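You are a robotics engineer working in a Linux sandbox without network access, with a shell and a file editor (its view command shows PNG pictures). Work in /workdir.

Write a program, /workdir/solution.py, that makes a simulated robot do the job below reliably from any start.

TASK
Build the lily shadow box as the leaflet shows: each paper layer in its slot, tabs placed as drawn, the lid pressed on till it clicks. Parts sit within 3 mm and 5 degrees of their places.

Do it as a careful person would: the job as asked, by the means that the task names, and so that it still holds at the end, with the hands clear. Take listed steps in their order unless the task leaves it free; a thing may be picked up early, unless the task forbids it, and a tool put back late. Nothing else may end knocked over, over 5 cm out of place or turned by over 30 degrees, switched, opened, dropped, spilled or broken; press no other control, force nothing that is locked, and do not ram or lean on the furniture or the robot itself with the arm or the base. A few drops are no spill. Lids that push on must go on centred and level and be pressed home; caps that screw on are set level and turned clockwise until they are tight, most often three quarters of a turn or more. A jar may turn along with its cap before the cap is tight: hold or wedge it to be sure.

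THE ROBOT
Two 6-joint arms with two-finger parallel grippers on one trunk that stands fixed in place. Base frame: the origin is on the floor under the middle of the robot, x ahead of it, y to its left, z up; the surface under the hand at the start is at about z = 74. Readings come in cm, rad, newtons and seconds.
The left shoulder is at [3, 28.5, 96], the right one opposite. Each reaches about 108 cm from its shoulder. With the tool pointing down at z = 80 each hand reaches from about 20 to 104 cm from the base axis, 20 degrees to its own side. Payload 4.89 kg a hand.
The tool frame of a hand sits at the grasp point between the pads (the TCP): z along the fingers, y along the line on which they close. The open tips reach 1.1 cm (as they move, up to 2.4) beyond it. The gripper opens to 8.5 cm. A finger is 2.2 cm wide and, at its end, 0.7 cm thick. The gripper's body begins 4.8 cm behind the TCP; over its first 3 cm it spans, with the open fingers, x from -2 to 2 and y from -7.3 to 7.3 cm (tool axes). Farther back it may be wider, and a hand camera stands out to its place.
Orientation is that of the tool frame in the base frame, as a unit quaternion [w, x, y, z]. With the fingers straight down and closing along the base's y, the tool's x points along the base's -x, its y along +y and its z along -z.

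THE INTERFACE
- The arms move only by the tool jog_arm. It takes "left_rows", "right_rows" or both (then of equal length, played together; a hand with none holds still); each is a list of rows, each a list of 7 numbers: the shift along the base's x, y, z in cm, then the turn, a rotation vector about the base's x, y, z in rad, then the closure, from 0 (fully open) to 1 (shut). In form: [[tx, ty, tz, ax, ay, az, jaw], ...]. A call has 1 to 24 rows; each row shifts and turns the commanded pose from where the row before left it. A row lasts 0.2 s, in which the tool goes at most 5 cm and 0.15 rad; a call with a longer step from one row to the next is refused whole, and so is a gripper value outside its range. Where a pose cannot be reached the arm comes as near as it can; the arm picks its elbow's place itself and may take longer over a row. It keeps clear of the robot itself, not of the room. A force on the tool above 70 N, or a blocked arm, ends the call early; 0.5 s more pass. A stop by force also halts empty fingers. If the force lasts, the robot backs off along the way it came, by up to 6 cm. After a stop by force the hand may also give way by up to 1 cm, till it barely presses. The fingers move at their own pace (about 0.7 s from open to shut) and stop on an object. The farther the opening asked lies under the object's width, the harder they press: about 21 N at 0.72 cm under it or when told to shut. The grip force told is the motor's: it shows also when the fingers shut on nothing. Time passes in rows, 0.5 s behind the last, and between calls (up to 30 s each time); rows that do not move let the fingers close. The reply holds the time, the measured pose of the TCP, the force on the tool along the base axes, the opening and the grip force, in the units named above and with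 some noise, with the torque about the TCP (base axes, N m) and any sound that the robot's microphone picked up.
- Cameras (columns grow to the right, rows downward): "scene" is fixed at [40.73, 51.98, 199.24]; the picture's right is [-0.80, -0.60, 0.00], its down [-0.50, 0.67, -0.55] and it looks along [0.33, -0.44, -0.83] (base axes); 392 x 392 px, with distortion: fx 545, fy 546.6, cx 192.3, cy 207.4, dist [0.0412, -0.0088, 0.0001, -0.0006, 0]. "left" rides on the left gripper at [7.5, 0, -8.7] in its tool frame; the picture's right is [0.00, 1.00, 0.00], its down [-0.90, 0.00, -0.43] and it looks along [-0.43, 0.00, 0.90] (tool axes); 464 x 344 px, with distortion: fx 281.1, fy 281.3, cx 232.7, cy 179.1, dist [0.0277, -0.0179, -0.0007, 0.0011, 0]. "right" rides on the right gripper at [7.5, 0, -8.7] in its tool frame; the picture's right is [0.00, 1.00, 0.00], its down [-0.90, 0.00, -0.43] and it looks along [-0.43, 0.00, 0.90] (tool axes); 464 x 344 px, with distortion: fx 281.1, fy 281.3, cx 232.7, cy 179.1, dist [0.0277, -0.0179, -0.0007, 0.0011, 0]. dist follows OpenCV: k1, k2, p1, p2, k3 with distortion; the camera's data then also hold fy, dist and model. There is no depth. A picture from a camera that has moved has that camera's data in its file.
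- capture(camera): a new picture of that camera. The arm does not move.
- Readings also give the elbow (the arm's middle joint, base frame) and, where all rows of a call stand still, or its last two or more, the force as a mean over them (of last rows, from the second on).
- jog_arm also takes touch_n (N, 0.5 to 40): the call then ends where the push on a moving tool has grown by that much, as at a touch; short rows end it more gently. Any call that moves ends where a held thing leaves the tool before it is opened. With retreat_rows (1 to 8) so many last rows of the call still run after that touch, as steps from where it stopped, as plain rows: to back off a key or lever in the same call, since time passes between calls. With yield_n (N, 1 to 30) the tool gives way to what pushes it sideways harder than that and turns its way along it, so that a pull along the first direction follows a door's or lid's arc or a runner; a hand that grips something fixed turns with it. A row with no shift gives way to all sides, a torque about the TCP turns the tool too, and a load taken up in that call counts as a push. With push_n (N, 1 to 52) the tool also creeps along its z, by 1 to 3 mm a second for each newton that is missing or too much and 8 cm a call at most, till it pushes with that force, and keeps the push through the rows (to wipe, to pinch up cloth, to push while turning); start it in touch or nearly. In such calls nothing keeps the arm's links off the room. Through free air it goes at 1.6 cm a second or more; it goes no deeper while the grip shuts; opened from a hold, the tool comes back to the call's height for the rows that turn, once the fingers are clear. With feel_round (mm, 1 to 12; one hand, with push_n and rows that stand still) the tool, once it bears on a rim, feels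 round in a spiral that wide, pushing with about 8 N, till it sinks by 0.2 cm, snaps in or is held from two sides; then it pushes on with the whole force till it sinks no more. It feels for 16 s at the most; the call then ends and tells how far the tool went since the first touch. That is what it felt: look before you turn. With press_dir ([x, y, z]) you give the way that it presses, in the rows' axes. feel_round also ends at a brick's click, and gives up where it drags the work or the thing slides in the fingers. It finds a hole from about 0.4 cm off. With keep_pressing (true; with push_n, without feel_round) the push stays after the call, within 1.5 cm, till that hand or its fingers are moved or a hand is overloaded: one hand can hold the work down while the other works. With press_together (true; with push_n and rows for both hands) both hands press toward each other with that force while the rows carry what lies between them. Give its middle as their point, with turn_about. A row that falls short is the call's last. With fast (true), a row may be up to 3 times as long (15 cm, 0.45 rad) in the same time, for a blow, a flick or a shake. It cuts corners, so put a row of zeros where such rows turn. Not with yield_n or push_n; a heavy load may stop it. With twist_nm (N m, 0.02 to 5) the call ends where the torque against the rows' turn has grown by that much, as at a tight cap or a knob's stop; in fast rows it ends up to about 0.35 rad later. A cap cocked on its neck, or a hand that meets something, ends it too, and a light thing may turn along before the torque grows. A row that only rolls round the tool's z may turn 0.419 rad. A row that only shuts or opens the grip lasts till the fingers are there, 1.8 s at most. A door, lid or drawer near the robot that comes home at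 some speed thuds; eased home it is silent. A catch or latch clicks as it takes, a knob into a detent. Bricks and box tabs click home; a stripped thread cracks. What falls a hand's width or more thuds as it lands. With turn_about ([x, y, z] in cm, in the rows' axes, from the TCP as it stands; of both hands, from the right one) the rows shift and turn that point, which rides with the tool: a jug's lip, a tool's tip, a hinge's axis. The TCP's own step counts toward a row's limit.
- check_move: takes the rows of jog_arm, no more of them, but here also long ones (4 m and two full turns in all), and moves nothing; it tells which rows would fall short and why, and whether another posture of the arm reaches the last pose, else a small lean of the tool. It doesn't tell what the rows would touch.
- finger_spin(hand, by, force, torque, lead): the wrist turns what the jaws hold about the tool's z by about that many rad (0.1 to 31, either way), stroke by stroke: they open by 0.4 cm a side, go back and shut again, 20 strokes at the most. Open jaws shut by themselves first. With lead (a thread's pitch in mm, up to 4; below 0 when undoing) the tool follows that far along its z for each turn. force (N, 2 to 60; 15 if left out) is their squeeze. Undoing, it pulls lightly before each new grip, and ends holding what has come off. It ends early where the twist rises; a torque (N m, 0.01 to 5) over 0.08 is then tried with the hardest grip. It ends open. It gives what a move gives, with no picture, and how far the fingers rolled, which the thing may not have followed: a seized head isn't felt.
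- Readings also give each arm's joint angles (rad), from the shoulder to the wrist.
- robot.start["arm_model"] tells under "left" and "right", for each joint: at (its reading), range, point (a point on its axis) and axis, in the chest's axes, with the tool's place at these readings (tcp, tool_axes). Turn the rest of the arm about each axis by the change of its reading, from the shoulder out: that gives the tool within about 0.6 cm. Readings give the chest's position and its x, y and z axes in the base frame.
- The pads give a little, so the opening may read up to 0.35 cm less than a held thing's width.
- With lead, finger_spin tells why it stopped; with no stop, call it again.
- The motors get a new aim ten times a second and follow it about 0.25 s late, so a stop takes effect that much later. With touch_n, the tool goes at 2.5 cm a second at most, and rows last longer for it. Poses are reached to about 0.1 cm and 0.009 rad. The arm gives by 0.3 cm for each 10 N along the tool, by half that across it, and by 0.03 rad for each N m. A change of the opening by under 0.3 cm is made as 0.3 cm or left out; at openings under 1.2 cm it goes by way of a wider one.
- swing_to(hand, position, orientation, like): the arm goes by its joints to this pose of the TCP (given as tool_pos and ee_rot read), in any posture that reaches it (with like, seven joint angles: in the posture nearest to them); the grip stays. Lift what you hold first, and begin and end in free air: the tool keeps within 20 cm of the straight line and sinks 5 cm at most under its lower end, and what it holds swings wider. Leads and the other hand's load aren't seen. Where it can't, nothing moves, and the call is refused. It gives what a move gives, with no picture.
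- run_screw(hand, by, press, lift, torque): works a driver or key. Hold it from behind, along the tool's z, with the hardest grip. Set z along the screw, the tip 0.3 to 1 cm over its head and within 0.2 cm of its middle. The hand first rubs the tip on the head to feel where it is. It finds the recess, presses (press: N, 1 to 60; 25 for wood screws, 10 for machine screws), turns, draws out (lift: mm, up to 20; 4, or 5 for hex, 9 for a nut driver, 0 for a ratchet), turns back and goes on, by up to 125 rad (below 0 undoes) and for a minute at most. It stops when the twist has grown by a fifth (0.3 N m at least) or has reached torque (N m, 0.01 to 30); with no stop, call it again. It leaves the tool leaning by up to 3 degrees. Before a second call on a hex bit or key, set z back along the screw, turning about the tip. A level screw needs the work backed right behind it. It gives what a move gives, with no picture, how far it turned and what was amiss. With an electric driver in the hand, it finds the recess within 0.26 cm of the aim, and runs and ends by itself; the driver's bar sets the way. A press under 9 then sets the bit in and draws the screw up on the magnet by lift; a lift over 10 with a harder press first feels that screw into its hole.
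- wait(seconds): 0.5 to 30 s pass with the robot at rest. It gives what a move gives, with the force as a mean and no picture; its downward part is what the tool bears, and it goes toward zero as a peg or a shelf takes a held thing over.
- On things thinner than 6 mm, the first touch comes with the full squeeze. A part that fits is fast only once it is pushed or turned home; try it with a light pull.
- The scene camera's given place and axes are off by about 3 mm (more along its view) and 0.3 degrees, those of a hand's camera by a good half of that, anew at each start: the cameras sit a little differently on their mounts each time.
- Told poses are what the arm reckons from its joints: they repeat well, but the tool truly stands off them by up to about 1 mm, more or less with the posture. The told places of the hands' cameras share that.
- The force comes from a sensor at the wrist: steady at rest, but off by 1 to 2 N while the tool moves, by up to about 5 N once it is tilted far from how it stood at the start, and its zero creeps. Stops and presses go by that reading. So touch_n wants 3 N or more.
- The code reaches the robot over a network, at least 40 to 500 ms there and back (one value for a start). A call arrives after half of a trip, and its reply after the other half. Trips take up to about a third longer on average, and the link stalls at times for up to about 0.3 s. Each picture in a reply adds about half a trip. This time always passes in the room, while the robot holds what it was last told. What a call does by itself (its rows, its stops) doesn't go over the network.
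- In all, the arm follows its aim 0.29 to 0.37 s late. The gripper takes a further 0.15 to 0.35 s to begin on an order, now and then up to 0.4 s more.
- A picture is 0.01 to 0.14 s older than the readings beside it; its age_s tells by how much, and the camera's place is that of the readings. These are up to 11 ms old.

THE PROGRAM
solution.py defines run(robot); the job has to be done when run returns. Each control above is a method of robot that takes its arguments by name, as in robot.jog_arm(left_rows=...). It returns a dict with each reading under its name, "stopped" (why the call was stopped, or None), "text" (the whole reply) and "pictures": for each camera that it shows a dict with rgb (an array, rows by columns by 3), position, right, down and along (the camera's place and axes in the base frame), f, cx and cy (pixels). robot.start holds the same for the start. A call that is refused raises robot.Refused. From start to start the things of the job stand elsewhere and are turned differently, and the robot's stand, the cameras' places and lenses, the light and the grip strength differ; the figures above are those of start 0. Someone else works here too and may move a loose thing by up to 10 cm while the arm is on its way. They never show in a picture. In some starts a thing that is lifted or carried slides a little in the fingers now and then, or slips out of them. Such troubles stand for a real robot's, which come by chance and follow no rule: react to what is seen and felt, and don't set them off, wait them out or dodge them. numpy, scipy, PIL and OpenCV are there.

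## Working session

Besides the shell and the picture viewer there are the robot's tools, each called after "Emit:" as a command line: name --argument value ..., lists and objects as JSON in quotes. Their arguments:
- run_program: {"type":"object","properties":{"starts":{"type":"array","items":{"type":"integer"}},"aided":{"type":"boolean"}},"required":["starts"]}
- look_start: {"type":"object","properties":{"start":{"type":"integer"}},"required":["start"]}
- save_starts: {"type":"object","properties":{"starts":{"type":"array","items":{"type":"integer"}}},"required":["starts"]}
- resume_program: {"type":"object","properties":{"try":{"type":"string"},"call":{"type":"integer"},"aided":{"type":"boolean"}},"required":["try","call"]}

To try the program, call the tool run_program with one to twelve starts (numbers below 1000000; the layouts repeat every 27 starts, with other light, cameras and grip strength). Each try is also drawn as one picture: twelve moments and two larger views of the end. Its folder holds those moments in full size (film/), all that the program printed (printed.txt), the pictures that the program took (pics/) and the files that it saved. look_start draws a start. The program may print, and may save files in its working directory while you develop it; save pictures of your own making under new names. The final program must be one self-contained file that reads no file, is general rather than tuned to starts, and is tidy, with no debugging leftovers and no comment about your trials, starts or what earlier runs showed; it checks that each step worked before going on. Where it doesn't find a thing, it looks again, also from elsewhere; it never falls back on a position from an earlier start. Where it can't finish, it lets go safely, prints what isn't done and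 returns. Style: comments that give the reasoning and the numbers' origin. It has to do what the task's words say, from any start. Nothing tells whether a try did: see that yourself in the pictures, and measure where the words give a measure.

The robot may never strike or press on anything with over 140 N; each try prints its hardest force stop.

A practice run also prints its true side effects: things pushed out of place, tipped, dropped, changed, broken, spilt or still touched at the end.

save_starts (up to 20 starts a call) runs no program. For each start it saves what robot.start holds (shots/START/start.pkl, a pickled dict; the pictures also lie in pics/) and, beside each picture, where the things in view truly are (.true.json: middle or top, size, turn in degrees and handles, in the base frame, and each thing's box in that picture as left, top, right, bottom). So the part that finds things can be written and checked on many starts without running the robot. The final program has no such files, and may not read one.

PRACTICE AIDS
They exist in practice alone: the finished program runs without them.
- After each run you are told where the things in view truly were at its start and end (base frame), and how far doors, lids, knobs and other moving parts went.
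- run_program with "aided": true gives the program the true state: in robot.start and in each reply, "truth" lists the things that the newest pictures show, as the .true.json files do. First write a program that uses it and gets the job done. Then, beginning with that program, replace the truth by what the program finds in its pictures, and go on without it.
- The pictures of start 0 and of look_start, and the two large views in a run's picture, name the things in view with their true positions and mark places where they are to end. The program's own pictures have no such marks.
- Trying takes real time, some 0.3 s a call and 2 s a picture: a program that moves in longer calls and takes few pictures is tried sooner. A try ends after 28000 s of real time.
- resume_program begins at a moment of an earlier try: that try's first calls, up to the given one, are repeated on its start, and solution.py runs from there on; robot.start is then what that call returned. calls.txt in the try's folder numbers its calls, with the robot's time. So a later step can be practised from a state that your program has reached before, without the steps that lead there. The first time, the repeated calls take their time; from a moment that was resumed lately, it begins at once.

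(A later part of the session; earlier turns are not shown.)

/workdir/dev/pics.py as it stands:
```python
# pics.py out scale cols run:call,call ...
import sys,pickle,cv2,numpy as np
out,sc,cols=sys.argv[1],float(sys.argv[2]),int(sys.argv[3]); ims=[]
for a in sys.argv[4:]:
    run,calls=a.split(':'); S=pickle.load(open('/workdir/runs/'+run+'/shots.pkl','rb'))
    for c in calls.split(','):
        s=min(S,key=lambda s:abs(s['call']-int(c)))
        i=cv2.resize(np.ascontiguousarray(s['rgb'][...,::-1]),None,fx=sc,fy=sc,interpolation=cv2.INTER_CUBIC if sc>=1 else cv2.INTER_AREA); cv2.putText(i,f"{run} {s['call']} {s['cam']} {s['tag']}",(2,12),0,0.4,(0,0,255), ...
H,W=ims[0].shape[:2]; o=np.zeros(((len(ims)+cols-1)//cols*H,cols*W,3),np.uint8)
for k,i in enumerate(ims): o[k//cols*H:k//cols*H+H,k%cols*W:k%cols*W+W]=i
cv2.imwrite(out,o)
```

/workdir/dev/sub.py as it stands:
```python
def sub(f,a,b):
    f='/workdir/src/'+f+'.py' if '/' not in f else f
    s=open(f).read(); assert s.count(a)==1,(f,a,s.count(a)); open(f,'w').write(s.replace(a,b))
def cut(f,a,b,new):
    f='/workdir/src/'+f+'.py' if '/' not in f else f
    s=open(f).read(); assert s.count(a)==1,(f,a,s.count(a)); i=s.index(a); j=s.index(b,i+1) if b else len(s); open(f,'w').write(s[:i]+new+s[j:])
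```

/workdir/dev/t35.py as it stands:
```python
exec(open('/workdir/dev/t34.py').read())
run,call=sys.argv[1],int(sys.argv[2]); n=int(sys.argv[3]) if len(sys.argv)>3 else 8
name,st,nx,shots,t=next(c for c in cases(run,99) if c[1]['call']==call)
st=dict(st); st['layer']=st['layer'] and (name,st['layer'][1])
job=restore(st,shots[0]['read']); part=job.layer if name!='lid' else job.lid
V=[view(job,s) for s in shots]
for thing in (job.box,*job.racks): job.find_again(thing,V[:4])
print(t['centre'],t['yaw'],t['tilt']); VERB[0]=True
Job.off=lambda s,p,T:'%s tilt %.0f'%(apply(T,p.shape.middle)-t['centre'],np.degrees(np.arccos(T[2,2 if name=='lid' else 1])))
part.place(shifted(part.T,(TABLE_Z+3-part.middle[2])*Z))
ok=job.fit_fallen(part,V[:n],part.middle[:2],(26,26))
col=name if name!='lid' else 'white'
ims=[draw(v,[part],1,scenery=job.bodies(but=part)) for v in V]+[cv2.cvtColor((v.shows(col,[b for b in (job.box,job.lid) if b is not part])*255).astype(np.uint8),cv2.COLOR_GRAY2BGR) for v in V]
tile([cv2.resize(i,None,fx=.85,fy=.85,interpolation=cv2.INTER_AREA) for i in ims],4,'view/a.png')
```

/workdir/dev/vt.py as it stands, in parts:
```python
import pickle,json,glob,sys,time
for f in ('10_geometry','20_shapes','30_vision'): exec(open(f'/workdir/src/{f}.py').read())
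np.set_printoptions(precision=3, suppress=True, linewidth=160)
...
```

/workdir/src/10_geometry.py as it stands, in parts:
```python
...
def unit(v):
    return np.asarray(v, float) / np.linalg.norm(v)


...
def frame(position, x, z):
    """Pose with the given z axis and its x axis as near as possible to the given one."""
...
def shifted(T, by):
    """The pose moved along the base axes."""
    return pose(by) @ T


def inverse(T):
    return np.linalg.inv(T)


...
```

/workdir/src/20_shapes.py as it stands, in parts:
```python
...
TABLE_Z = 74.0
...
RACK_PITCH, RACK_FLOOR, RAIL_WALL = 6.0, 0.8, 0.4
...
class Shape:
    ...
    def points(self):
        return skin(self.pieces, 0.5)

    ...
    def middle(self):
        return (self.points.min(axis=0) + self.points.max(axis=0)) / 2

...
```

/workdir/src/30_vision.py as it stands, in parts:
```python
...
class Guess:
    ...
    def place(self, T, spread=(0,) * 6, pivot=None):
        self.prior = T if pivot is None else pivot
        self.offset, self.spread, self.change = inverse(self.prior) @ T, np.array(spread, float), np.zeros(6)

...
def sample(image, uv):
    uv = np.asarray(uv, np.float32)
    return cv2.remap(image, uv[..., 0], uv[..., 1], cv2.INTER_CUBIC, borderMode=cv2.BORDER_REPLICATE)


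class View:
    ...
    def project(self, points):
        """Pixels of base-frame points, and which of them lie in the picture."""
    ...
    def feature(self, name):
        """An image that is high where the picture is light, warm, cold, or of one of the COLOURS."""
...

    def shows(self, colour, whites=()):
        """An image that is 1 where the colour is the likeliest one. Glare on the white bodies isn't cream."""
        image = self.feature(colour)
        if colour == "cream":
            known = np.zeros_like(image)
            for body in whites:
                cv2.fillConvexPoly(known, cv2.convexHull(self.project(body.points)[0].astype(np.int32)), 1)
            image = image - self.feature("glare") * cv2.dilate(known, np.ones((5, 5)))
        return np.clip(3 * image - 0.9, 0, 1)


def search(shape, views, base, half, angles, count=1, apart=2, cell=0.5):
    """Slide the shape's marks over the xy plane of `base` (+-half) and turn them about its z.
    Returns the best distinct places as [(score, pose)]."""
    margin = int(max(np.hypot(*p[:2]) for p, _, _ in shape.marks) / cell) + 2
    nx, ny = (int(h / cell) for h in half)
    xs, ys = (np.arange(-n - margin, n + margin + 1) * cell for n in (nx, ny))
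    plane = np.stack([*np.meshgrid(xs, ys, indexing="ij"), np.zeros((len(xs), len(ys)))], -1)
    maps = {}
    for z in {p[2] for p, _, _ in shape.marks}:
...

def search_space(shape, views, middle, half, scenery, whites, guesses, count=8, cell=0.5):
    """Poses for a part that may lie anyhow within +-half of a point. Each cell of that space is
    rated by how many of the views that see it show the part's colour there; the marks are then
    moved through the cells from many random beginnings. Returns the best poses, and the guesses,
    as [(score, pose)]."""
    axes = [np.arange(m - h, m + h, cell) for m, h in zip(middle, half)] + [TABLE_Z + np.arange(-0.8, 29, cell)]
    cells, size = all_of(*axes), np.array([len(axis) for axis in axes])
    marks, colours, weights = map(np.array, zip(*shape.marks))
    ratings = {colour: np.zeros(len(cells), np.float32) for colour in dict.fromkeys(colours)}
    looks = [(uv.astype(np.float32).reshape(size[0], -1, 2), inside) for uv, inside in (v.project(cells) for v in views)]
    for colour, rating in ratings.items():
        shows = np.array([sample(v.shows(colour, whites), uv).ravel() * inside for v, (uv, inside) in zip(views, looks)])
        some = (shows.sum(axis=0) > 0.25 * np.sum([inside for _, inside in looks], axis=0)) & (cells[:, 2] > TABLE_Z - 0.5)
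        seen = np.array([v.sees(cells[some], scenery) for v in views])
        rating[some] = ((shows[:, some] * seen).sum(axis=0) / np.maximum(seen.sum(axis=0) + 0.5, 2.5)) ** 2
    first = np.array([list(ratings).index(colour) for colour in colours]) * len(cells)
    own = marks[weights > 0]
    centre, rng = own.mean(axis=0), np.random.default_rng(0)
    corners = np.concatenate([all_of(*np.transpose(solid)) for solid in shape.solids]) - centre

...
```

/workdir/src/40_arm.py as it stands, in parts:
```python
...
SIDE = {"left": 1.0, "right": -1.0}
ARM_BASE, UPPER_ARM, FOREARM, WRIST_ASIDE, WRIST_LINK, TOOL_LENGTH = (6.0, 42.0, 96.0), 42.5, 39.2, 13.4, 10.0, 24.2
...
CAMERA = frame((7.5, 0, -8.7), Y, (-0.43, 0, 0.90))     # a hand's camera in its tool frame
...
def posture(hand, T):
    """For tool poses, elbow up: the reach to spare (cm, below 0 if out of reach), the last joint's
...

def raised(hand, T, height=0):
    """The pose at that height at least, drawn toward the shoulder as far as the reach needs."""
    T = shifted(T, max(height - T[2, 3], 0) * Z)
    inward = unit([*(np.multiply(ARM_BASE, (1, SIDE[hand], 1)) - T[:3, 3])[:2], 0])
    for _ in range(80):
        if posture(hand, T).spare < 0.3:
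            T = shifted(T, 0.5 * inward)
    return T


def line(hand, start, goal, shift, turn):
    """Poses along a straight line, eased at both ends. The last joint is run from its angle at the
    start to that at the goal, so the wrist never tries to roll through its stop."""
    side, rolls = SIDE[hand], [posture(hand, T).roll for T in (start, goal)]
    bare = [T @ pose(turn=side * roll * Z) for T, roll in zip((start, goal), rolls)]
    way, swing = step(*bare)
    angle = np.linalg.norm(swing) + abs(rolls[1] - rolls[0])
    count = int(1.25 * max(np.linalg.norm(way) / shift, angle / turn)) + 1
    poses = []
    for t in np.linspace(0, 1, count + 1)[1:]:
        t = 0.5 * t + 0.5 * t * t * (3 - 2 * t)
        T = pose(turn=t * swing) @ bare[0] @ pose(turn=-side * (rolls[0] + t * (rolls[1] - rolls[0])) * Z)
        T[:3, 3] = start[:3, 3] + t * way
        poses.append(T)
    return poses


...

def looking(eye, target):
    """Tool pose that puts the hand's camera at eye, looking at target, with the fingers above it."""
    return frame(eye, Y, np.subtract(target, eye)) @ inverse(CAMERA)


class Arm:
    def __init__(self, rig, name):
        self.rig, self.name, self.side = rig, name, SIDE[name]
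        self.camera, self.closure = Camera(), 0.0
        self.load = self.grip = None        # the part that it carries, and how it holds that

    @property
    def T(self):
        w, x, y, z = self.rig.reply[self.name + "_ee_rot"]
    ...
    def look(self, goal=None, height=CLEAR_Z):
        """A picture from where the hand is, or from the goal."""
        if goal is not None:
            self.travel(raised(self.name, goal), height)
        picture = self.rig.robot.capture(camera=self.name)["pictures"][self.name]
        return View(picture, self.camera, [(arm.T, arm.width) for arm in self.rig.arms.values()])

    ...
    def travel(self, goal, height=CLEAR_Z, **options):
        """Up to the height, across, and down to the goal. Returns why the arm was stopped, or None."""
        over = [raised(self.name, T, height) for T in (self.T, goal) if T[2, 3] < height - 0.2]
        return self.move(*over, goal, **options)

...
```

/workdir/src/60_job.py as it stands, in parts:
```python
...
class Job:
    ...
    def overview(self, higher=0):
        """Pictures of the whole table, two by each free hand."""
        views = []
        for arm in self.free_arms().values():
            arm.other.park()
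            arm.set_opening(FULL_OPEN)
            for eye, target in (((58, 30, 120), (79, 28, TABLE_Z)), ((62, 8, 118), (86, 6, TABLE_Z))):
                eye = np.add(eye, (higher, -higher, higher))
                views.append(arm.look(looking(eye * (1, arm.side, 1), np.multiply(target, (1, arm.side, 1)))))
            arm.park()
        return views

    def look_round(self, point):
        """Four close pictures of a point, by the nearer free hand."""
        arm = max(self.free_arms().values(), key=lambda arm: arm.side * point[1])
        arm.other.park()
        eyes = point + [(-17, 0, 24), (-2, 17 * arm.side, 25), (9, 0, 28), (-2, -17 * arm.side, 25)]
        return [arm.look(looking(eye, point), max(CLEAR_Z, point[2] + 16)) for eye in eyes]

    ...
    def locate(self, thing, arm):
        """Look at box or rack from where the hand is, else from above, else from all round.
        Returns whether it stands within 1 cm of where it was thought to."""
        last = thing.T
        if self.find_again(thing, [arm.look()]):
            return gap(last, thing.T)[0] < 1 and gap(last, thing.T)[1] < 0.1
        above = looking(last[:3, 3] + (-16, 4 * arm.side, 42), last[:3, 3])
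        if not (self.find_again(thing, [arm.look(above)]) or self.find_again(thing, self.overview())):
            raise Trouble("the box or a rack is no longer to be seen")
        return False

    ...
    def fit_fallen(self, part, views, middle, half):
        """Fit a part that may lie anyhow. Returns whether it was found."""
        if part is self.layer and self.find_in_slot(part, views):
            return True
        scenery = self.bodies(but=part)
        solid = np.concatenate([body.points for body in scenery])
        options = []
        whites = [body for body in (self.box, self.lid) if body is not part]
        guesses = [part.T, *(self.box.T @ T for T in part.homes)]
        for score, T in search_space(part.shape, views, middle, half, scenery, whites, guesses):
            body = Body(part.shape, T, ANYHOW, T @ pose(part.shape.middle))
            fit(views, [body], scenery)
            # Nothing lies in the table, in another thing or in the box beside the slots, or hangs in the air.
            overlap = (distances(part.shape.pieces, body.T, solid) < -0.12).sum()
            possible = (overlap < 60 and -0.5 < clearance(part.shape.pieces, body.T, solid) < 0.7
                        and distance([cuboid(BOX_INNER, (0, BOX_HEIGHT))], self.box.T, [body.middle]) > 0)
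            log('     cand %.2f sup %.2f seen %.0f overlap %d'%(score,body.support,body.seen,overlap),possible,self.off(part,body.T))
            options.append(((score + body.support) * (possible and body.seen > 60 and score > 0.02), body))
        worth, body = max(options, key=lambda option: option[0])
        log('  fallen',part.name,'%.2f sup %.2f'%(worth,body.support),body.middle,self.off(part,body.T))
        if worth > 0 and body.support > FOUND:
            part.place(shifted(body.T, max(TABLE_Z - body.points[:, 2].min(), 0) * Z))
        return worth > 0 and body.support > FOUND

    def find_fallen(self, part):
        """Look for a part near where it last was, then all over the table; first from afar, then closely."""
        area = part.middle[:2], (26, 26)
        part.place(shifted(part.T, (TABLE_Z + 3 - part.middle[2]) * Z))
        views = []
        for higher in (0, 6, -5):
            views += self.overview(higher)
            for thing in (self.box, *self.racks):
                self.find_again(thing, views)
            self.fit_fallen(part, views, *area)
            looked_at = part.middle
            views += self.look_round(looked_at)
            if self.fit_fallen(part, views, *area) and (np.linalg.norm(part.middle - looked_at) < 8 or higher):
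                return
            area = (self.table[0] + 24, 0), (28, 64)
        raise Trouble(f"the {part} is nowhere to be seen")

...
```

```bash
cd /workdir; tail -n +301 src/60_job.py; cat dev/hook.py dev/drop.py
```

```text
            return grip.working and (rise is None or max(self.reach_over(hand, home @ grip.T, rise) for home in part.homes) > 0.3)

        arm = self.pick_up(part, works)
        for _ in range(4):
            if works(arm.name, arm.grip):
                return arm
            arm = self.hand_over(arm, works)
        raise Lost

    def reach_over(self, hand, T, rise):
        return spare_reach(hand, self.box.T @ shifted(T, rise * Z))

    def set_down(self, arm, zones=()):
        """Put the load on a free part of the table, the tool straight down, and let it go."""
        part, tool = arm.load, frame((0, 0, 0), X, -Z)
        points = apply(tool @ inverse(arm.grip.T), part.shape.points)
        tool[:3, 3] = -np.array([*(points.min(axis=0) + points.max(axis=0))[:2] / 2, points[:, 2].min()])
        half = LID_HALF if part is self.lid and arm.grip.working else (9, 9)     # anything else will tip over
        standing = self.footprints(self.box, *self.racks, *([] if part is self.lid else [self.lid]))
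        start = np.array([*apply(arm.load_pose, part.shape.middle)[:2], yaw_of(arm.T)])
        goal = on_table(plan_set_down(arm.name, tool, start, half, standing, list(zones), self.table)) @ tool
        log('  set down',part.name,goal[:3,3])
        arm.other.park()
        self.go(arm, shifted(goal, 2 * Z))
        for _ in range(2):
            if arm.T[2, 3] > goal[2, 3] + 0.2:
                arm.move(goal, shift=0.5, touch_n=6)
        part.place(arm.load_pose)
        arm.release(play=3, back=8)

    def let_go(self):
        """Empty both hands: what is still held is set down."""
        self.rig.call("wait", seconds=1)
        for arm in self.arms.values():
            if arm.load and not arm.dropped:
                if arm.other.load is None:
                    arm.other.release(back=10)
                try:
                    self.set_down(arm)
                except Lost:
                    pass
            if arm.load:
                log('LOST',arm.load.name,arm.T[:3,3])
                arm.load.place(arm.load_pose)
                arm.release(play=3, back=3)
        for arm in self.arms.values():
            arm.move(raised(arm.name, arm.T, CLEAR_Z + 10))
            arm.park()

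    # ---- making room: the arms reach only the near part of the table from straight above -----

    def slide(self, thing, path, grips, lift):
        """Move box or rack along the path, as far as one grip allows. Returns how far it went."""
        hand, grip, count = plan_slide(self.free_arms(), grips, path, self.points(but=thing))
        arm = self.arms[hand]
        log('slide',self.nm(thing),hand,count,len(path),path[0],path[-1])
        arm.other.park()
        arm.set_opening(grip.thickness + PLAY + 0.4)
        arm.travel(raised(hand, backed(thing.T @ grip.T, 16)))
        arm.move(backed(thing.T @ grip.T, 6), shift=2, touch_n=8)
        in_place = self.locate(thing, arm)
        before = place_of(thing.T)
        if in_place and arm.grasp(thing, grip):
            poses = [shifted(T, lift * Z) @ grip.T for T in [thing.T, *on_table(path[1:count])]]
            arm.follow(poses, touch_n=20)
            arm.move(shifted(arm.T, (poses[-1][2, 3] - lift - arm.T[2, 3]) * Z), shift=0.3)
            thing.place(arm.T @ inverse(grip.T), ON_TABLE)
            arm.release(play=PLAY + 0.4 + grip.thickness - arm.width, back=6)
            self.locate(thing, arm)
        if arm.T[2, 3] < CLEAR_Z:
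            arm.move(raised(hand, backed(arm.T, 10)))
        moved = place_of(thing.T) - before
        return np.array([*moved[:2], wrap(moved[2])])

    def clear_lid(self, zones):
        """Set the lid aside if it lies in one of the zones ([(place, half)]), or anyhow but flat on the table."""
        for _ in range(6):
            flat = self.lid.T[2, 2] > 0.99 and self.lid.T[2, 3] < TABLE_Z + 0.5
            if self.closed or flat and min(apart(place_of(self.lid.T), LID_HALF, *zone) for zone in zones) > 1.4:
                return
            # A rack that is yet to be pulled nearer needs room for that, and for the hand at its side.
            later = [(place_of(rack.T) - (3, 0, 0), np.add(RACK_HALF, (7, 3))) for rack in self.racks
                     if rack.layers and rack.reach(place_of(rack.T), rack.layers) < 1]
            try:
                arm = self.fetch(self.lid)
                self.set_down(arm, zones + later)
                if self.find_again(self.lid, [arm.look()]):
                    continue
            except Lost:
                self.let_go()
            self.find_fallen(self.lid)
        raise Trouble("the lid can't be got out of the way")

    def box_reach(self, places):
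        """The reach to spare with a layer over its slot. Either hand may have to bring any layer, but
        only the usual one has to have the camera on the usual side."""
        over = {name: on_table(places) @ shifted(in_box(name), (RIM_RISE + 2.5) * Z) @ tab_grips(name)[0].T for name in TABS}
        return np.min([posture(hand, T).spare + 1 for hand in SIDE for T in over.values()]
                      + [spare_reach(rack.hand, over[name]) for rack in self.racks for name in rack.layers], axis=0)

    def bring_box(self):
        """Draw the box to where both hands reach it."""
        for _ in range(6):
            start = place_of(self.box.T)
            if self.box_reach(start) > 1.3 and abs(np.cos(start[2])) < 0.6:
                return
            path = plan_box(start, self.box_reach, self.footprints(*self.racks), self.table)
            if self.lid not in [arm.load for arm in self.arms.values()]:
                self.clear_lid([(place, BAND_HALF) for place in path[::-2]])
            self.slide(self.box, path, box_grips(), lift=0.5)
        raise Trouble("the box can't be brought within reach")

    def pull_rack(self, rack, path):
        self.clear_lid([(place, RACK_HALF) for place in path[::-2]])
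        outer = [grip for grip in rack_grips() if (rack.T @ grip.T)[1, 2] * SIDE[rack.hand] < 0]
        rack.pulled += self.slide(rack, path, outer, lift=0)

    def bring_rack(self, rack, name):
        """If the layer is out of reach, pull the rack so near that all in it are within."""
        for _ in range(5):
            start = place_of(rack.T)
            if rack.reach(start, [name]) > 0.7:
                return
            others = self.footprints(self.box, *(other for other in self.racks if other is not rack))
            self.pull_rack(rack, plan_drag(start, lambda places: rack.reach(places, rack.layers), others, self.table))
        raise Trouble("a rack can't be brought within reach")

    def put_rack_back(self, rack):
        for _ in range(4):
            if np.hypot(*rack.pulled[:2]) < 2 and abs(rack.pulled[2]) < 0.2:
                return
            start = place_of(rack.T)
            self.pull_rack(rack, fine_path(start, start - rack.pulled))
        raise Trouble("a rack is not back in its place")

    # ---- building ----------------------------------------------------------------------------

    def watch_pose(self, arm):
        """From here a hand sees the rim and, between its open fingers, the face of what is held over it."""
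        middle = self.box.T[:3, 3] + BOX_HEIGHT * Z
        return looking(middle + (-26, 7 * arm.side, 16), middle + 3 * Z)

    def calibrate(self):
        """Fit the cameras' mounts to the box as seen with the wrists rolled to several angles."""
        views = []
        for arm in self.arms.values():
            arm.other.park()
            arm.set_opening(FULL_OPEN)
            arm.camera.mount = Guess(np.eye(4), MOUNT)
            views += [arm.look(self.box.T @ frame((2 * sign, 0, 26), sign * X, -Z)) for sign in (1, -1)]
            views.append(arm.look(self.watch_pose(arm)))
        found = self.find_again(self.box, views)
        for arm in self.arms.values():
            arm.camera.mount = Guess(arm.camera.mount.T)
        if not found:
            raise Trouble("the box is not where it was put")
        self.face_window(views)

    def hold_over_box(self, arm, T):
        """Carry the load to T in the box's frame, and sight both. If the box has been moved, follow it."""
        watcher = arm.other
        for _ in range(4):
            watcher.park()
            self.go(arm, raised(arm.name, self.box.T @ T @ arm.grip.T), margin=2)
            watcher.set_opening(FULL_OPEN)
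            watcher.travel(self.watch_pose(watcher))
            last = self.box.T
            self.sight(arm, self.box)
            if self.box.support > FOUND and gap(last, self.box.T)[0] < 1:
                return
            self.box.place(last)
            self.locate(self.box, watcher)
            self.bring_box()
        raise Trouble("the box doesn't stay in its place")

    def off_home(self, part, T):
        """How far a part at T is from home, along its own axes, at its worst corners."""
        corners = all_of(*np.transpose(part.shape.solids[0]))
        offs = [apply(inverse(self.box.T @ home) @ T, corners) - corners for home in part.homes]
        return min((off[np.abs(off).argmax(axis=0), range(3)] for off in offs), key=np.linalg.norm)

    def is_home(self, part):
        """Whether both hands' cameras, from where they are, show the part in its place in the box."""
        views = [arm.look() for arm in self.arms.values()]
        if not self.find_again(self.box, views):
            return False
        home = min((self.box.T @ home for home in part.homes), key=lambda T: gap(T, part.T)[1])
        if part is self.layer:
            log('  home?',part.name,'%.2f'%tab_shows(part.name, home, views, [self.box, *self.layers_in_box()]),self.off(part,home))
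            return tab_shows(part.name, home, views, [self.box, *self.layers_in_box()]) > TAB_SHOWS
        part.place(home, (0.4, 0.4, 0.4, 0.005, 0.005, 0.01))
        fit(views, [part], reaches=(6, 4, 3, 2, 1.5, 1.5))
        log('  home?',part.name,'%.2f %.0f'%(part.support,part.seen),self.off_home(part,part.T))
        return part.support > FOUND and np.abs(self.off_home(part, part.T)).max() < 0.4

    def take_from_rack(self, rack, name):
        """Returns the arm that has lifted the layer out of its rack, or None if it isn't in its rail."""
        grip = tab_grips(name)[0]
        for _ in range(6):
            self.bring_rack(rack, name)
            arm = self.arms[rack.hand]
            arm.other.park()
            arm.set_opening(grip.thickness + PLAY + 0.4)
            arm.travel(raised(arm.name, backed(rack.T @ rack.layers[name] @ grip.T, 4)))
            if self.locate(rack, arm):
                break
        slant = next((slant for slant in (0, 0.3, 0.6) if rack.reach(place_of(rack.T), [name], slant) > 0.7), 1)
        way = [rack.T @ T for T in out_of_rack(name, rack.layers[name], slant)]
        self.layer = Part(name, LAYERS[name], rack.T @ rack.layers.pop(name), [in_box(name)], layer_grips(name))
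        if not arm.grasp(self.layer, grip):
            raise Lost
        arm.load, arm.grip = self.layer, grip
        log('took',name,slant,arm.width)
        arm.move(way[1], shift=1)
        arm.move(way[2], shift=3)
        return arm

    def insert_layer(self, arm):
        """Bring the layer's foot over its slot, feel it in, look whether it is in the right one, and
        lower it till it stands."""
        layer, home = arm.load, arm.load.homes[0]

        def over(rise):
            return self.box.T @ shifted(home, rise * Z) @ arm.grip.T

        def off():
            return self.off_home(layer, arm.load_pose)

        self.hold_over_box(arm, shifted(home, (RIM_RISE + 3.9) * Z))
        for _ in range(6):
            arm.move(over(RIM_RISE + 2.5))
            arm.move(over(RIM_RISE + 0.6), shift=1, touch_n=5)
            self.sight(arm, self.box)
            for _ in range(5):
                log('    off',off())
                if abs(off()[0]) < 0.06 and abs(off()[2]) < 0.1:
                    break
                arm.move(over(RIM_RISE + 0.6), touch_n=8)
            arm.move(shifted(arm.T, -2.2 * Z), shift=0.3, touch_n=5)
            log('    entered',off(),arm.force)
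            self.sight(arm, self.box)
            if off()[1] < RIM_RISE - 0.8 and abs(off()[2]) < 0.35:
                break
            arm.move(shifted(arm.T, (RIM_RISE + 1 - off()[1]) * Z), shift=1)
        else:
            raise Lost
        arm.other.move(backed(arm.other.T, 11))
        for _ in range(4):
            arm.move(over(-0.15), shift=0.6, touch_n=6)
            log('    down',off(),arm.force)
            if off()[1] < 0.3:
                break
        layer.place(arm.load_pose)
        arm.release(play=0.9, back=8)
        arm.set_opening(FULL_OPEN)

    def build_in(self, name):
        rack = next(rack for rack in self.racks if name in rack.layers)
        for _ in range(7):
            try:
                self.insert_layer(self.fetch(self.layer, RIM_RISE + 2) if self.layer else self.take_from_rack(rack, name))
                if self.is_home(self.layer):
                    break
            except Lost:
                pass
            self.let_go()
            self.find_fallen(self.layer)
            if np.abs(self.off_home(self.layer, self.layer.T)).max() < 0.35:
                break
        else:
            raise Trouble(f"the {name} layer doesn't go into its slot")
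        self.built.append(name)
        self.layer = None

    def press_lid(self, arm):
        """Set the lid on the box, centred and level, and press it home. Returns whether it clicked."""
        seat = max(SEATS, key=lambda T: min(self.reach_over(arm.name, T @ arm.grip.T, 3.5), 2)
                   - 0.1 * abs(posture(arm.name, self.box.T @ T @ arm.grip.T).roll - posture(arm.name, arm.T).roll))

        def over(rise):
            return self.box.T @ shifted(seat, rise * Z) @ arm.grip.T

        def height():
            return arm.T[2, 3] - over(0)[2, 3]

        self.hold_over_box(arm, shifted(seat, 4.7 * Z))
        clicked = False
        for push in (25, 30, 35, 35):       # it snaps at about 15 N
            arm.move(over(3))
            for _ in range(3):
                arm.move(over(1.3), shift=1, touch_n=5)
                self.sight(arm, self.box)
            arm.move(over(1.3))
            for _ in range(3):
                if height() > 0.35:
                    arm.move(over(-0.2), shift=0.3, touch_n=6)
            log('  lid touch',height(),arm.force)
            if height() < 0.5:              # else it stands on the rim, 0.8 cm up
                arm.jog(np.zeros((10, 6)), push_n=push, press_dir=[0, 0, -1])
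                clicked = any(sound in self.rig.reply["text"] for sound in ("snap", "click")) or self.lid_holds(arm)
                log('  lid pressed',height(),arm.force,clicked)
            if clicked:
                self.lid.place(self.box.T @ seat)
                arm.release(play=3, back=8)
                arm.set_opening(FULL_OPEN)
                return True
        raise Lost

    def lid_holds(self, arm):
        """A light pull: a lid that is fast takes the box's 4.5 N along."""
        start = arm.T
        arm.move(shifted(start, 0.9 * Z), shift=0.3)
        arm.jog(np.zeros((3, 6)))
        pull = arm.force[2]
        arm.move(shifted(start, 0.4 * Z), shift=0.3, touch_n=10)
        return pull < -3.5

    def close_lid(self):
        for _ in range(6):
            try:
                self.closed = self.press_lid(self.fetch(self.lid, 3))
                if not self.is_home(self.lid):
                    log('LID NOT SEEN HOME')
                return
            except Lost:
                self.let_go()
                self.find_fallen(self.lid)
        raise Trouble("the lid doesn't go on")

    def build(self):
        self.survey()
        self.bring_box()
        self.calibrate()
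        for name in TABS:
            self.build_in(name)
        self.close_lid()
        for rack in self.racks:
            self.put_rack_back(rack)


def run(robot):
    job = Job(robot)
    try:
        job.build()
    except (Trouble, robot.Refused) as trouble:
        left = [f"{name} layer" for name in TABS if name not in job.built] + ["lid"] * (not job.closed)
        print(f"Not done: {trouble}. Not in place: {', '.join(left) or 'no part'}.")
    job.let_go()
# ---- development hooks (not part of the final program) ----
import pickle,sys,traceback,os
np.set_printoptions(precision=2, suppress=True, linewidth=200)
SPY=None
LOG=open("log.txt","w") if os.getcwd()!="/workdir" else None
def log(*a): print("%3d"%SPY.n,*a,flush=True,file=LOG)
class Spy:
    def __init__(s,r): s.r=r; s.start=r.start; s.Refused=r.Refused; s.shots=[]; s.last=r.start; s.truth=r.start.get('truth'); s.n=0; s.known={}; s.states=[]
    def __getattr__(s,k):
        f=getattr(s.r,k)
        def g(**a):
            r=f(**a); s.n+=1
            if k=='capture':
                s.truth=r.get('truth')
                fr=sys._getframe(2); tag=fr.f_code.co_name+'<'+fr.f_back.f_code.co_name
                s.shots.append(dict(r['pictures'][a['camera']],cam=a['camera'],tag=tag,call=s.n,truth=r.get('truth'),read={k:v for k,v in s.last.items() if k not in('pictures','text','arm_model','truth')}))
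                for t in s.truth or []:
                    n=t['name']
                    if 'rack' in n: n='rack '+('left' if t['centre'][1]>-3 else 'right')
                    o=s.known.get(n)
                    if o and (np.linalg.norm(np.subtract(o['centre'],t['centre']))>1 or abs(o['tilt']-t['tilt'])>5) and not(n.endswith('layer') and t['tilt']<4) and t['centre'][2]<89.5: log('      TRUTH',n,o['centre'],'->',t['centre'],t['yaw'],t['tilt'])
                    s.known[n]=t
            elif k!='check_move':
                s.last=r
                if r['stopped'] and 'as much as was asked' not in r['stopped']: log('   [stopped: %s]'%r['stopped'][:110])
                for l in r['text'].split('\n'):
                    if not l.startswith('stopped') and any(w in l for w in ('out of reach','sound','heard','clear of','click','thud','short')): log('   [%s]'%l[:200])
            return r
        return g
    def save(s): pickle.dump(s.shots,open('shots.pkl','wb')); pickle.dump(s.states,open('states.pkl','wb'))
def trueT(t):
    c=np.array(t['centre']); T=pose(c,np.radians(t['yaw'])*Z)
    if 'layer' in t['name']: return T@pose((0,0,6.8))@UPRIGHT
    return T@pose((0,0,-t['size'][2]/2))
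def _nm(self,b): return 'shadow box' if b is self.box else 'shadow box lid' if b is self.lid else 'rack '+b.hand
def _err(self,b):
    t=SPY.known.get(_nm(self,b))
    if not t: return ''
    d=place_of(b.T)-place_of(trueT(t)); d[2]=np.degrees(wrap(2*d[2])/2); return 'err %s'%d
def _off(self,p,T):
    t=SPY.known.get('shadow box lid' if p is self.lid else p.name.split()[0]+' paper layer')
    if not t: return ''
    tilt=np.degrees(np.arccos(np.clip(T[2,2 if p is self.lid else 1],-1,1)))
    return 'ERR %s tilt %.0f/%.0f'%(apply(T,p.shape.middle)-t['centre'],tilt,t['tilt'])
Job.nm=_nm; Job.err=_err; Job.off=_off
def _state(job):
    return dict(call=SPY.n,shots=len(SPY.shots),box=job.box.T,lid=job.lid.T,table=job.table,built=list(job.built),closed=job.closed,layer=job.layer and (job.layer.name,job.layer.T),
                racks=[(r.T,dict(r.layers),r.pulled.copy()) for r in job.racks],cams={n:(a.camera.mount.T,a.camera.table_tint,a.closure) for n,a in job.arms.items()})
def _keep(name):
    f=getattr(Job,name)
    def g(self,*a,**k):
        SPY.states.append((name,_state(self))); return f(self,*a,**k)
    setattr(Job,name,g)
for _n in ('find_fallen','pick_up','build_in','close_lid'): _keep(_n)
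_run=run
def run(robot):
    global SPY
    SPY=Spy(robot)
    try: _run(SPY)
    except Exception: traceback.print_exc(file=sys.stdout)
    finally: SPY.save()
# ---- practice harness: lets go of the load at a random point of a carry ----
_jog=Arm.jog
DROP=dict(left=None,load=None,rng=None,count=0)
P_LAYER,P_LID,FAR=0.55,0.5,50
def jog(self,rows,**o):
    D=DROP
    if D['rng'] is None: D['rng']=np.random.default_rng(int(abs(SPY.start['left_tool_pos'][0]*1e2+SPY.start['pictures']['left']['rgb'].sum()))+SEED)
    if not (self.load or self.other.load): D['load']=None
    if self.load and not self.other.load:
        if D['load'] is not self.load:
            first=D.get('last') is not self.load; D['load']=D['last']=self.load
            p=(P_LID if self.load.name=='lid' else P_LAYER)*(1 if first else 0.2)
            D['left']=D['rng'].uniform(1.5,FAR) if D['rng'].random()<p else 1e9
        rows=np.array(rows,float); way=np.cumsum(np.linalg.norm(rows[:,:3],axis=1))
        if way[-1]>D['left'] and 'push_n' not in o:
            k=int(np.argmax(way>D['left']))+1; D['left']=1e9
            _jog(self,rows[:k],**o)
            self.closure=float(np.clip(1-(self.width+3)/8.5,0,1)); _jog(self,np.zeros((1,6))); self.closure=1.0
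            load,self.load=self.load,None; _jog(self,np.zeros((1,6))); self.load=load
            log('TEST DROP',load.name,self.T[:3,3],'width',self.width)
            raise Lost
        D['left']-=way[-1]
    return _jog(self,rows,**o)
Arm.jog=jog
```

```bash
cd /workdir; cat dev/sub.py dev/rp.py dev/ft.sh; cat dev/dry.py; ls dev | tr '\n' ' '; ls runs | tail -20 | tr '\n' ' '
```

```text
def sub(f,a,b):
    f='/workdir/src/'+f+'.py' if '/' not in f else f
    s=open(f).read(); assert s.count(a)==1,(f,a,s.count(a)); open(f,'w').write(s.replace(a,b))
def cut(f,a,b,new):
    f='/workdir/src/'+f+'.py' if '/' not in f else f
    s=open(f).read(); assert s.count(a)==1,(f,a,s.count(a)); i=s.index(a); j=s.index(b,i+1) if b else len(s); open(f,'w').write(s[:i]+new+s[j:])
# offline replay helpers
import pickle,json,glob,sys,time,os
for f in sorted(glob.glob('/workdir/src/[1-9]*.py')): exec(open(f).read())
np.set_printoptions(precision=2, suppress=True, linewidth=200)
VERB=[False]
def log(*a):
    if VERB[0]: print(*a)
def qT(p,q):
    T=np.eye(4); T[:3,:3]=Rotation.from_quat([q[1],q[2],q[3],q[0]]).as_matrix(); T[:3,3]=p; return T
def grippers(r): return [(qT(r[h+'_tool_pos'],r[h+'_ee_rot']),r[h+'_grip_width']) for h in ('left','right')]
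def trueT(t):
    c=np.array(t['centre']); T=pose(c,np.radians(t['yaw'])*Z)
    if 'layer' in t['name']: return T@pose((0,0,6.8))@UPRIGHT
    return T@pose((0,0,-t['size'][2]/2))
def load(run): return pickle.load(open(run+'/shots.pkl','rb')),pickle.load(open(run+'/states.pkl','rb'))
class FakeRobot:
    Refused=RuntimeError
    def __init__(s,start): s.start=start
_parts={}
def part_of(name,T):
    if name not in _parts:
        n=name.split()[0]
        _parts[name]=Part('lid',lid_shape(),T,SEATS,lid_grips()) if n=='lid' else Part(name,LAYERS[n],T,[in_box(n)],layer_grips(n))
    _parts[name].place(T,ON_TABLE); return _parts[name]
def restore(st,read,job=None):
    job=job or Job(FakeRobot(read))
    job.box=Body(box_shape(),st['box'],ON_TABLE); job.lid=part_of('lid',st['lid']); job.table=st['table']; job.built=list(st['built']); job.closed=st['closed']
    job.layer=st['layer'] and part_of(*st['layer'])
    job.racks=[]
    for T,l,p in st['racks']:
        r=Rack(T); r.layers=dict(l); r.pulled=p.copy(); job.racks.append(r)
    for n,(M,tint,c) in st['cams'].items():
        a=job.arms[n]; a.camera.mount=Guess(M); a.camera.table_tint=tint; a.closure=c
    return job
def view(job,s): return View(s,job.arms[s['cam']].camera,grippers(s['read']))
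def truth(s,name):
    key='shadow box lid' if name=='lid' else 'shadow box' if name=='box' else name.split()[0]+' paper layer'
    return next((t for t in s['truth'] or [] if t['name']==key),None)
Job.nm=lambda s,b:''; Job.err=lambda s,b:''; Job.off=lambda s,p,T:apply(T,p.shape.middle)
def draw(view,bodies,sc=2,reach=1.5,scenery=()):
    im=np.clip(view.image*np.array([160,140,120]),0,255).astype(np.uint8)[...,::-1]
    im=cv2.resize(im,None,fx=sc,fy=sc,interpolation=cv2.INTER_CUBIC)
    for b in bodies:
        P,n,o,w,l=find_edges(view,b,[x for x in [*bodies,*scenery] if x is not b],reach)
        if not len(P): continue
        uv=view.project(P)[0]
        for p,oo,ww in zip(uv,o,w):
            cv2.circle(im,tuple(np.round(((p+.5)*sc-.5)*16).astype(int)),20,(0,255,0) if abs(oo)<.7 and ww>.3 else (0,0,255),-1,cv2.LINE_AA,4)
    return im
def tile(ims,cols,out):
    H=max(i.shape[0] for i in ims);W=max(i.shape[1] for i in ims)
    o=np.zeros(((len(ims)+cols-1)//cols*H,cols*W,3),np.uint8)
    for k,i in enumerate(ims): o[k//cols*H:k//cols*H+i.shape[0],k%cols*W:k%cols*W+i.shape[1]]=i
    cv2.imwrite(out,o)
cd /workdir; export OMP_NUM_THREADS=1 OPENBLAS_NUM_THREADS=1; ls -d "$@" | xargs -P2 -n1 python3 dev/t34.py 2>&1 | sort > /tmp/ft.txt
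echo "cases $(wc -l < /tmp/ft.txt)  overview ok $(cut -d'|' -f2 /tmp/ft.txt | grep -c ok)  all ok $(cut -d'|' -f3 /tmp/ft.txt | grep -c ok)"; grep -vE '\| ok.*\| ok' /tmp/ft.txt
# kinematic dry run of the whole job, perception replaced by the layout
exec(open('/workdir/dev/rp.py').read())
RACKS=(("red","blue","green","teal"),("cream","black","pink","yellow"))
class Dry:
    Refused=RuntimeError
    def __init__(s):
        s.T={'left':frame((53,18,110),-X,-Z),'right':frame((61,-35,111),-X,-Z)}; s.w={'left':8.5,'right':8.5}; s.warn=[]; s.thick=0.4; s.start=s.reply(); s.n=0
    def reply(s):
        r={'stopped':None,'text':'snap'}
        for h,T in s.T.items():
            q=Rotation.from_matrix(T[:3,:3]).as_quat(); r[h+'_ee_rot']=[q[3],*q[:3]]; r[h+'_tool_pos']=T[:3,3].copy(); r[h+'_grip_width']=s.w[h]; r[h+'_contact_force']=[0,0,0]
        return r
    def wait(s,seconds): return s.reply()
    def jog_arm(s,left_rows=None,right_rows=None,**o):
        s.n+=1
        for h,rows in (('left',left_rows),('right',right_rows)):
            worst=9
            for r in rows or []:
                assert np.linalg.norm(r[:3])<=5 and np.linalg.norm(r[3:6])<=0.15,r
                T=s.T[h]; N=pose(turn=r[3:6])@T; N[:3,3]=T[:3,3]+r[:3]; s.T[h]=N; s.w[h]=max(8.5*(1-r[6]),s.thick)
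                p=posture(h,N); worst=min(worst,p.spare,(3.05-abs(p.roll))*10)
            if worst<-0.2:
                f=sys._getframe(1); names=[]
                while f: names.append(f.f_code.co_name); f=f.f_back
                s.warn.append('%s %.1f %s'%(h,worst,'<'.join(n for n in names if n not in('call','jog','follow','move','<module>','dry','build'))))
        return s.reply()
def _grasp(self,part,grip):
    self.rig.robot.thick=grip.thickness; self.move(part.T@grip.T); self.set_opening(0); return True
Arm.grasp=_grasp
def _look(self,goal=None,height=CLEAR_Z):
    if goal is not None: self.travel(raised(self.name,goal),height)
Arm.look=_look
for n in ('locate','confirm','is_home','find_again'): setattr(Job,n,lambda s,*a:True)
def _sight(s,arm,*o): arm.load.place(arm.load_pose); s.box.support=1
Job.sight=_sight; Job.face_window=lambda s,v:None
Job.nm=lambda s,b:'box' if b is s.box else 'rack '+b.hand
def dry(L,table=(59,-66,65),then=None):
    R=Dry(); job=Job(R); LOGS.clear()
    def survey():
        job.box=Body(box_shape(),L['box'],ON_TABLE); job.lid=part_of('lid',L['lid']); job.table=table
        for T,names in zip(L['racks'],RACKS):
            r=Rack(T); r.layers={n:in_rack(k) for k,n in enumerate(names)}; job.racks.append(r)
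    job.survey=survey
    try: job.build(); res='ok'
    except Trouble as e: res='TROUBLE '+str(e)
    return job,res,R.warn
LOGS=[]
def log(*a): LOGS.append(' '.join(map(str,a)))
LAY=pickle.load(open('/workdir/dev/layouts.pkl','rb'))
if __name__=='__main__' and sys.argv[0].endswith('dry.py'):
    for s in (map(int,sys.argv[1:]) if sys.argv[1:] else range(27)):
        t0=time.time(); job,res,warn=dry(LAY[s])
        print(s,res,'box',(place_of(job.box.T)*[1,1,57.3]).round(),'slides',[l.split()[1][0]+l.split('[')[0].split()[-2]+'/'+l.split('[')[0].split()[-1] for l in LOGS if l.startswith('slide')],'lid',sum('set down' in l for l in LOGS),'over',sum('hand over' in l for l in LOGS),[l for l in LOGS if 'go:' in l],sorted(set(warn))[:3],'%.0fs'%(time.time()-t0),flush=True)
base.py drop.py dry.py e1.py e2.py e3.py e4.py e5.py exp1.py exp2.py ft.sh hook.py kin.py layouts.pkl layouts.py mk.sh mont.py mount6.pkl pics.py rot.py rp.py shots.py sub.py sum.sh survey.py survey2.py t1.py t10.py t11.py t12.py t13.py t14.py t15.py t16.py t17.py t18.py t19.py t2.py t20.py t3.py t30.py t31.py t32.py t33.py t34.py t35.py t4.py t5.py t6.py t7.py t8.py t9.py vis0.py vt.py 013_start4 013_start7 013_start9 014_start7 015_start19 016_start7 017_start11 017_start19 017_start2 017_start25 017_start3 017_start7 018_start0 018_start1 018_start10 018_start4 018_start5 018_start6 018_start8 018_start9 
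```

```bash
cd /workdir; cat dev/t34.py; cat > /tmp/e1.py <<'EOF'
exec(open('/workdir/dev/sub.py').read())
# --- looking with reach
cut('40_arm','def raised(hand, T, height=0):','def line(hand','''def toward_shoulder(hand, point):
    return unit([*(np.multiply(ARM_BASE, (1, SIDE[hand], 1)) - point)[:2], 0])


def raised(hand, T, height=0):
    """The pose at that height at least, drawn toward the shoulder as far as the reach needs."""
    T = shifted(T, max(height - T[2, 3], 0) * Z)
    inward = toward_shoulder(hand, T[:3, 3])
    for _ in range(80):
        if posture(hand, T).spare < 0.3:
            T = shifted(T, 0.5 * inward)
    return T


''')
cut('40_arm','def looking(eye, target):','class Arm:','''def looking(hand, eye, target):
    """Tool pose from which the camera looks at the target, with the fingers above it. The camera is
    at eye, or as much nearer to the shoulder as the reach needs."""
    eyes = eye + np.arange(50)[:, None] * toward_shoulder(hand, eye)
    poses = np.array([frame(eye, Y, target - eye) @ inverse(CAMERA) for eye in eyes])
    return poses[np.argmax(posture(hand, poses).spare > 0.3)]


''')
sub('40_arm','''            self.travel(raised(self.name, goal), height)
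''','''            self.travel(goal, height)
''')
sub('60_job','''views.append(arm.look(looking(eye * (1, arm.side, 1), np.multiply(target, (1, arm.side, 1)))))''',
 '''views.append(arm.look(looking(arm.name, eye * (1, arm.side, 1), np.multiply(target, (1, arm.side, 1)))))''')
sub('60_job','looking(eye, point), max','looking(arm.name, eye, point), max')
sub('60_job','above = looking(last','above = looking(arm.name, last')
sub('60_job','return looking(middle + (-26','return looking(arm.name, middle + (-26')
sub('60_job','''            views += [arm.look(self.box.T @ frame((2 * sign, 0, 26), sign * X, -Z)) for sign in (1, -1)]''',
'''            views += [arm.look(raised(arm.name, self.box.T @ frame((2 * sign, 0, 26), sign * X, -Z))) for sign in (1, -1)]''')

# --- floor mask
cut('30_vision','    def shows(self, colour, whites=()):','def search(shape','''    def shows(self, colour, whites, top):
        """An image that is 1 where the colour is the likeliest one. Glare on the white bodies isn't
        cream, and a bright floor, beside these points of the table's top, isn't cream or white."""

        def covered(points):
            uv, inside = self.project(points)
            mask = np.zeros(self.glare.shape, np.float32)
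            if inside.any():
                cv2.fillConvexPoly(mask, cv2.convexHull(uv[inside].astype(np.int32)), 1)
            return cv2.dilate(mask, np.ones((7, 7)))

        image = self.feature(colour)
        if colour == "cream":
            image = image - self.feature("glare") * np.max([covered(body.points) for body in whites], axis=0)
        if colour in ("cream", "white"):
            image = image * covered(top)
        return np.clip(3 * image - 0.9, 0, 1)


''')
EOF
python3 /tmp/e1.py; python3 dev/pics.py view/a.png 1 4 018_start5:70,72,75,77,81,83,85,87 2>&1 | tail -3; grep -n "call" dev/pics.py | head
```

```text
# offline finder test on recorded find_fallen calls
exec(open('/workdir/dev/rp.py').read())
if os.environ.get('PATCH'): exec(open(os.environ['PATCH']).read())
def cases(run,most=2):
    S,ST=load(run); seen={}
    for i,(n,st) in enumerate(ST):
        if n!='find_fallen': continue
        k=st['shots']
        if len(S)<k+8: continue
        name=st['layer'][0].split()[0] if st['layer'] else 'lid'
        t=next((truth(s,name) for s in S[k:k+8][::-1] if truth(s,name)),None)
        if not t: continue
        key=(name,*np.round(np.array(t['centre'])/2)); seen[key]=seen.get(key,0)+1
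        if seen[key]>most: continue
        nx=ST[i+1][1] if i+1<len(ST) else st
        yield name,st,nx,S[k:k+8],t
def evaluate(run):
    out=[]
    for name,st,nx,shots,t in cases(run,1):
        st=dict(st); st['layer']=st['layer'] and (name,st['layer'][1])
        job=restore(st,shots[0]['read']); part=job.layer if name!='lid' else job.lid
        V=[view(job,s) for s in shots]
        for thing in (job.box,*job.racks): job.find_again(thing,V[:4])
        T0=part.T; row='%s %3d %-6s tilt %3d'%(run[5:],st['call'],name,t['tilt'])
        for n in (4,8):
            part.place(shifted(T0,(TABLE_Z+3-apply(T0,part.shape.middle)[2])*Z)); t0=time.time(); LAST.clear()
            ok=job.fit_fallen(part,V[:n],part.middle[:2],(26,26))
            e=np.linalg.norm(part.middle-t['centre']); tilt=np.degrees(np.arccos(np.clip(part.T[2,2 if name=='lid' else 1],-1,1)))
            good=ok and e<0.55 and abs(tilt-t['tilt'])<5
            row+=' | %-5s e %.1f tilt %3d %s %.1fs'%('ok' if good else 'WRONG' if ok else 'miss',e,tilt,LAST.get('f',''),time.time()-t0)
        print(row,flush=True)
LAST={}
def log(*a):
    if VERB[0]: print(*a)
    if a[0]=='  fallen': LAST['f']=a[2]
if sys.argv[0].endswith('t34.py'):
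    for run in sys.argv[1:]: evaluate(run)
1:# pics.py out scale cols run:call,call ...
5:    run,calls=a.split(':'); S=pickle.load(open('/workdir/runs/'+run+'/shots.pkl','rb'))
6:    for c in calls.split(','):
7:        s=min(S,key=lambda s:abs(s['call']-int(c)))
8:        i=cv2.resize(np.ascontiguousarray(s['rgb'][...,::-1]),None,fx=sc,fy=sc,interpolation=cv2.INTER_CUBIC if sc>=1 else cv2.INTER_AREA); cv2.putText(i,f"{run} {s['call']} {s['cam']} {s['tag']}",(2,12),0,0.4,(0,0,255),1); ims.append(i)
```

```bash
cd /workdir; cat > /tmp/e2.py <<'EOF'
exec(open('/workdir/dev/sub.py').read())
cut('30_vision','    def shows(self, colour, whites, top):','def search(shape','''    def shows(self, colour, whites, table):
        """An image that is 1 where the colour is the likeliest one. Glare on the white bodies isn't
        cream, nor is a bright floor beyond the table's edges."""
        image = self.feature(colour)
        if colour == "cream":
            known = np.zeros_like(image)
            for body in whites:
                cv2.fillConvexPoly(known, cv2.convexHull(self.project(body.points)[0].astype(np.int32)), 1)
            image = image - self.feature("glare") * cv2.dilate(known, np.ones((5, 5)))
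        if colour in ("cream", "white"):
            pixels = np.stack(np.meshgrid(*map(np.arange, self.size)), -1)
            rays = np.insert((pixels - self.centre) / self.focal, 2, 1, axis=-1) @ self.T[:3, :3].T
            hits = self.T[:3, 3] + rays * (TABLE_Z - self.T[2, 3]) / np.minimum(rays[..., 2:], -0.01)
            image = image * over_table(hits, table)
        return np.clip(3 * image - 0.9, 0, 1)


def over_table(points, table):
    front, right, left = table
    return (points[..., 0] > front) & (points[..., 1] > right) & (points[..., 1] < left)


''')
sub('30_vision','def search_space(shape, views, middle, half, scenery, whites, guesses, count=8, cell=0.5):','def search_space(shape, views, middle, half, scenery, whites, table, guesses, count=8, cell=0.5):')
sub('30_vision','''        shows = np.array([sample(v.shows(colour, whites), uv).ravel() * inside for v, (uv, inside) in zip(views, looks)])''',
'''        shows = np.array([sample(v.shows(colour, whites, table), uv).ravel() * inside
                          for v, (uv, inside) in zip(views, looks)])''')
sub('60_job','scenery, whites, guesses):','scenery, whites, self.table, guesses):')
sub('60_job','''        area = part.middle[:2], (26, 26)
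        part.place(shifted(part.T, (TABLE_Z + 3 - part.middle[2]) * Z))
''','''        area = part.middle[:2], (26, 26)
        part.place(shifted(part.T, (TABLE_Z + RACK_FLOOR - part.points[:, 2].min()) * Z))
''')
EOF
python3 /tmp/e2.py; sed -i 's/part.place(shifted(T0,(TABLE_Z+3-apply(T0,part.shape.middle)\[2\])\*Z))/part.place(shifted(T0,(TABLE_Z+0.8-apply(T0,part.shape.points)[:,2].min())*Z))/' dev/t34.py; grep -n "shows(" dev/t35.py; time sh dev/ft.sh runs/017_* runs/018_*
```

```text
13:ims=[draw(v,[part],1,scenery=job.bodies(but=part)) for v in V]+[cv2.cvtColor((v.shows(col,[b for b in (job.box,job.lid) if b is not part])*255).astype(np.uint8),cv2.COLOR_GRAY2BGR) for v in V]
cases 33  overview ok 32  all ok 31
018_start4 226 teal   tilt  21 | ok    e 0.4 tilt  22 1.07 sup 0.77 1.8s | WRONG e 0.6 tilt  21 1.13 sup 0.83 2.8s
018_start8 300 teal   tilt  79 | WRONG e 4.1 tilt   0  0.0s | miss  e 3.8 tilt   0 0.00 sup 0.78 2.9s
real	1m56.515s
user	3m21.737s
sys	0m9.645s
```

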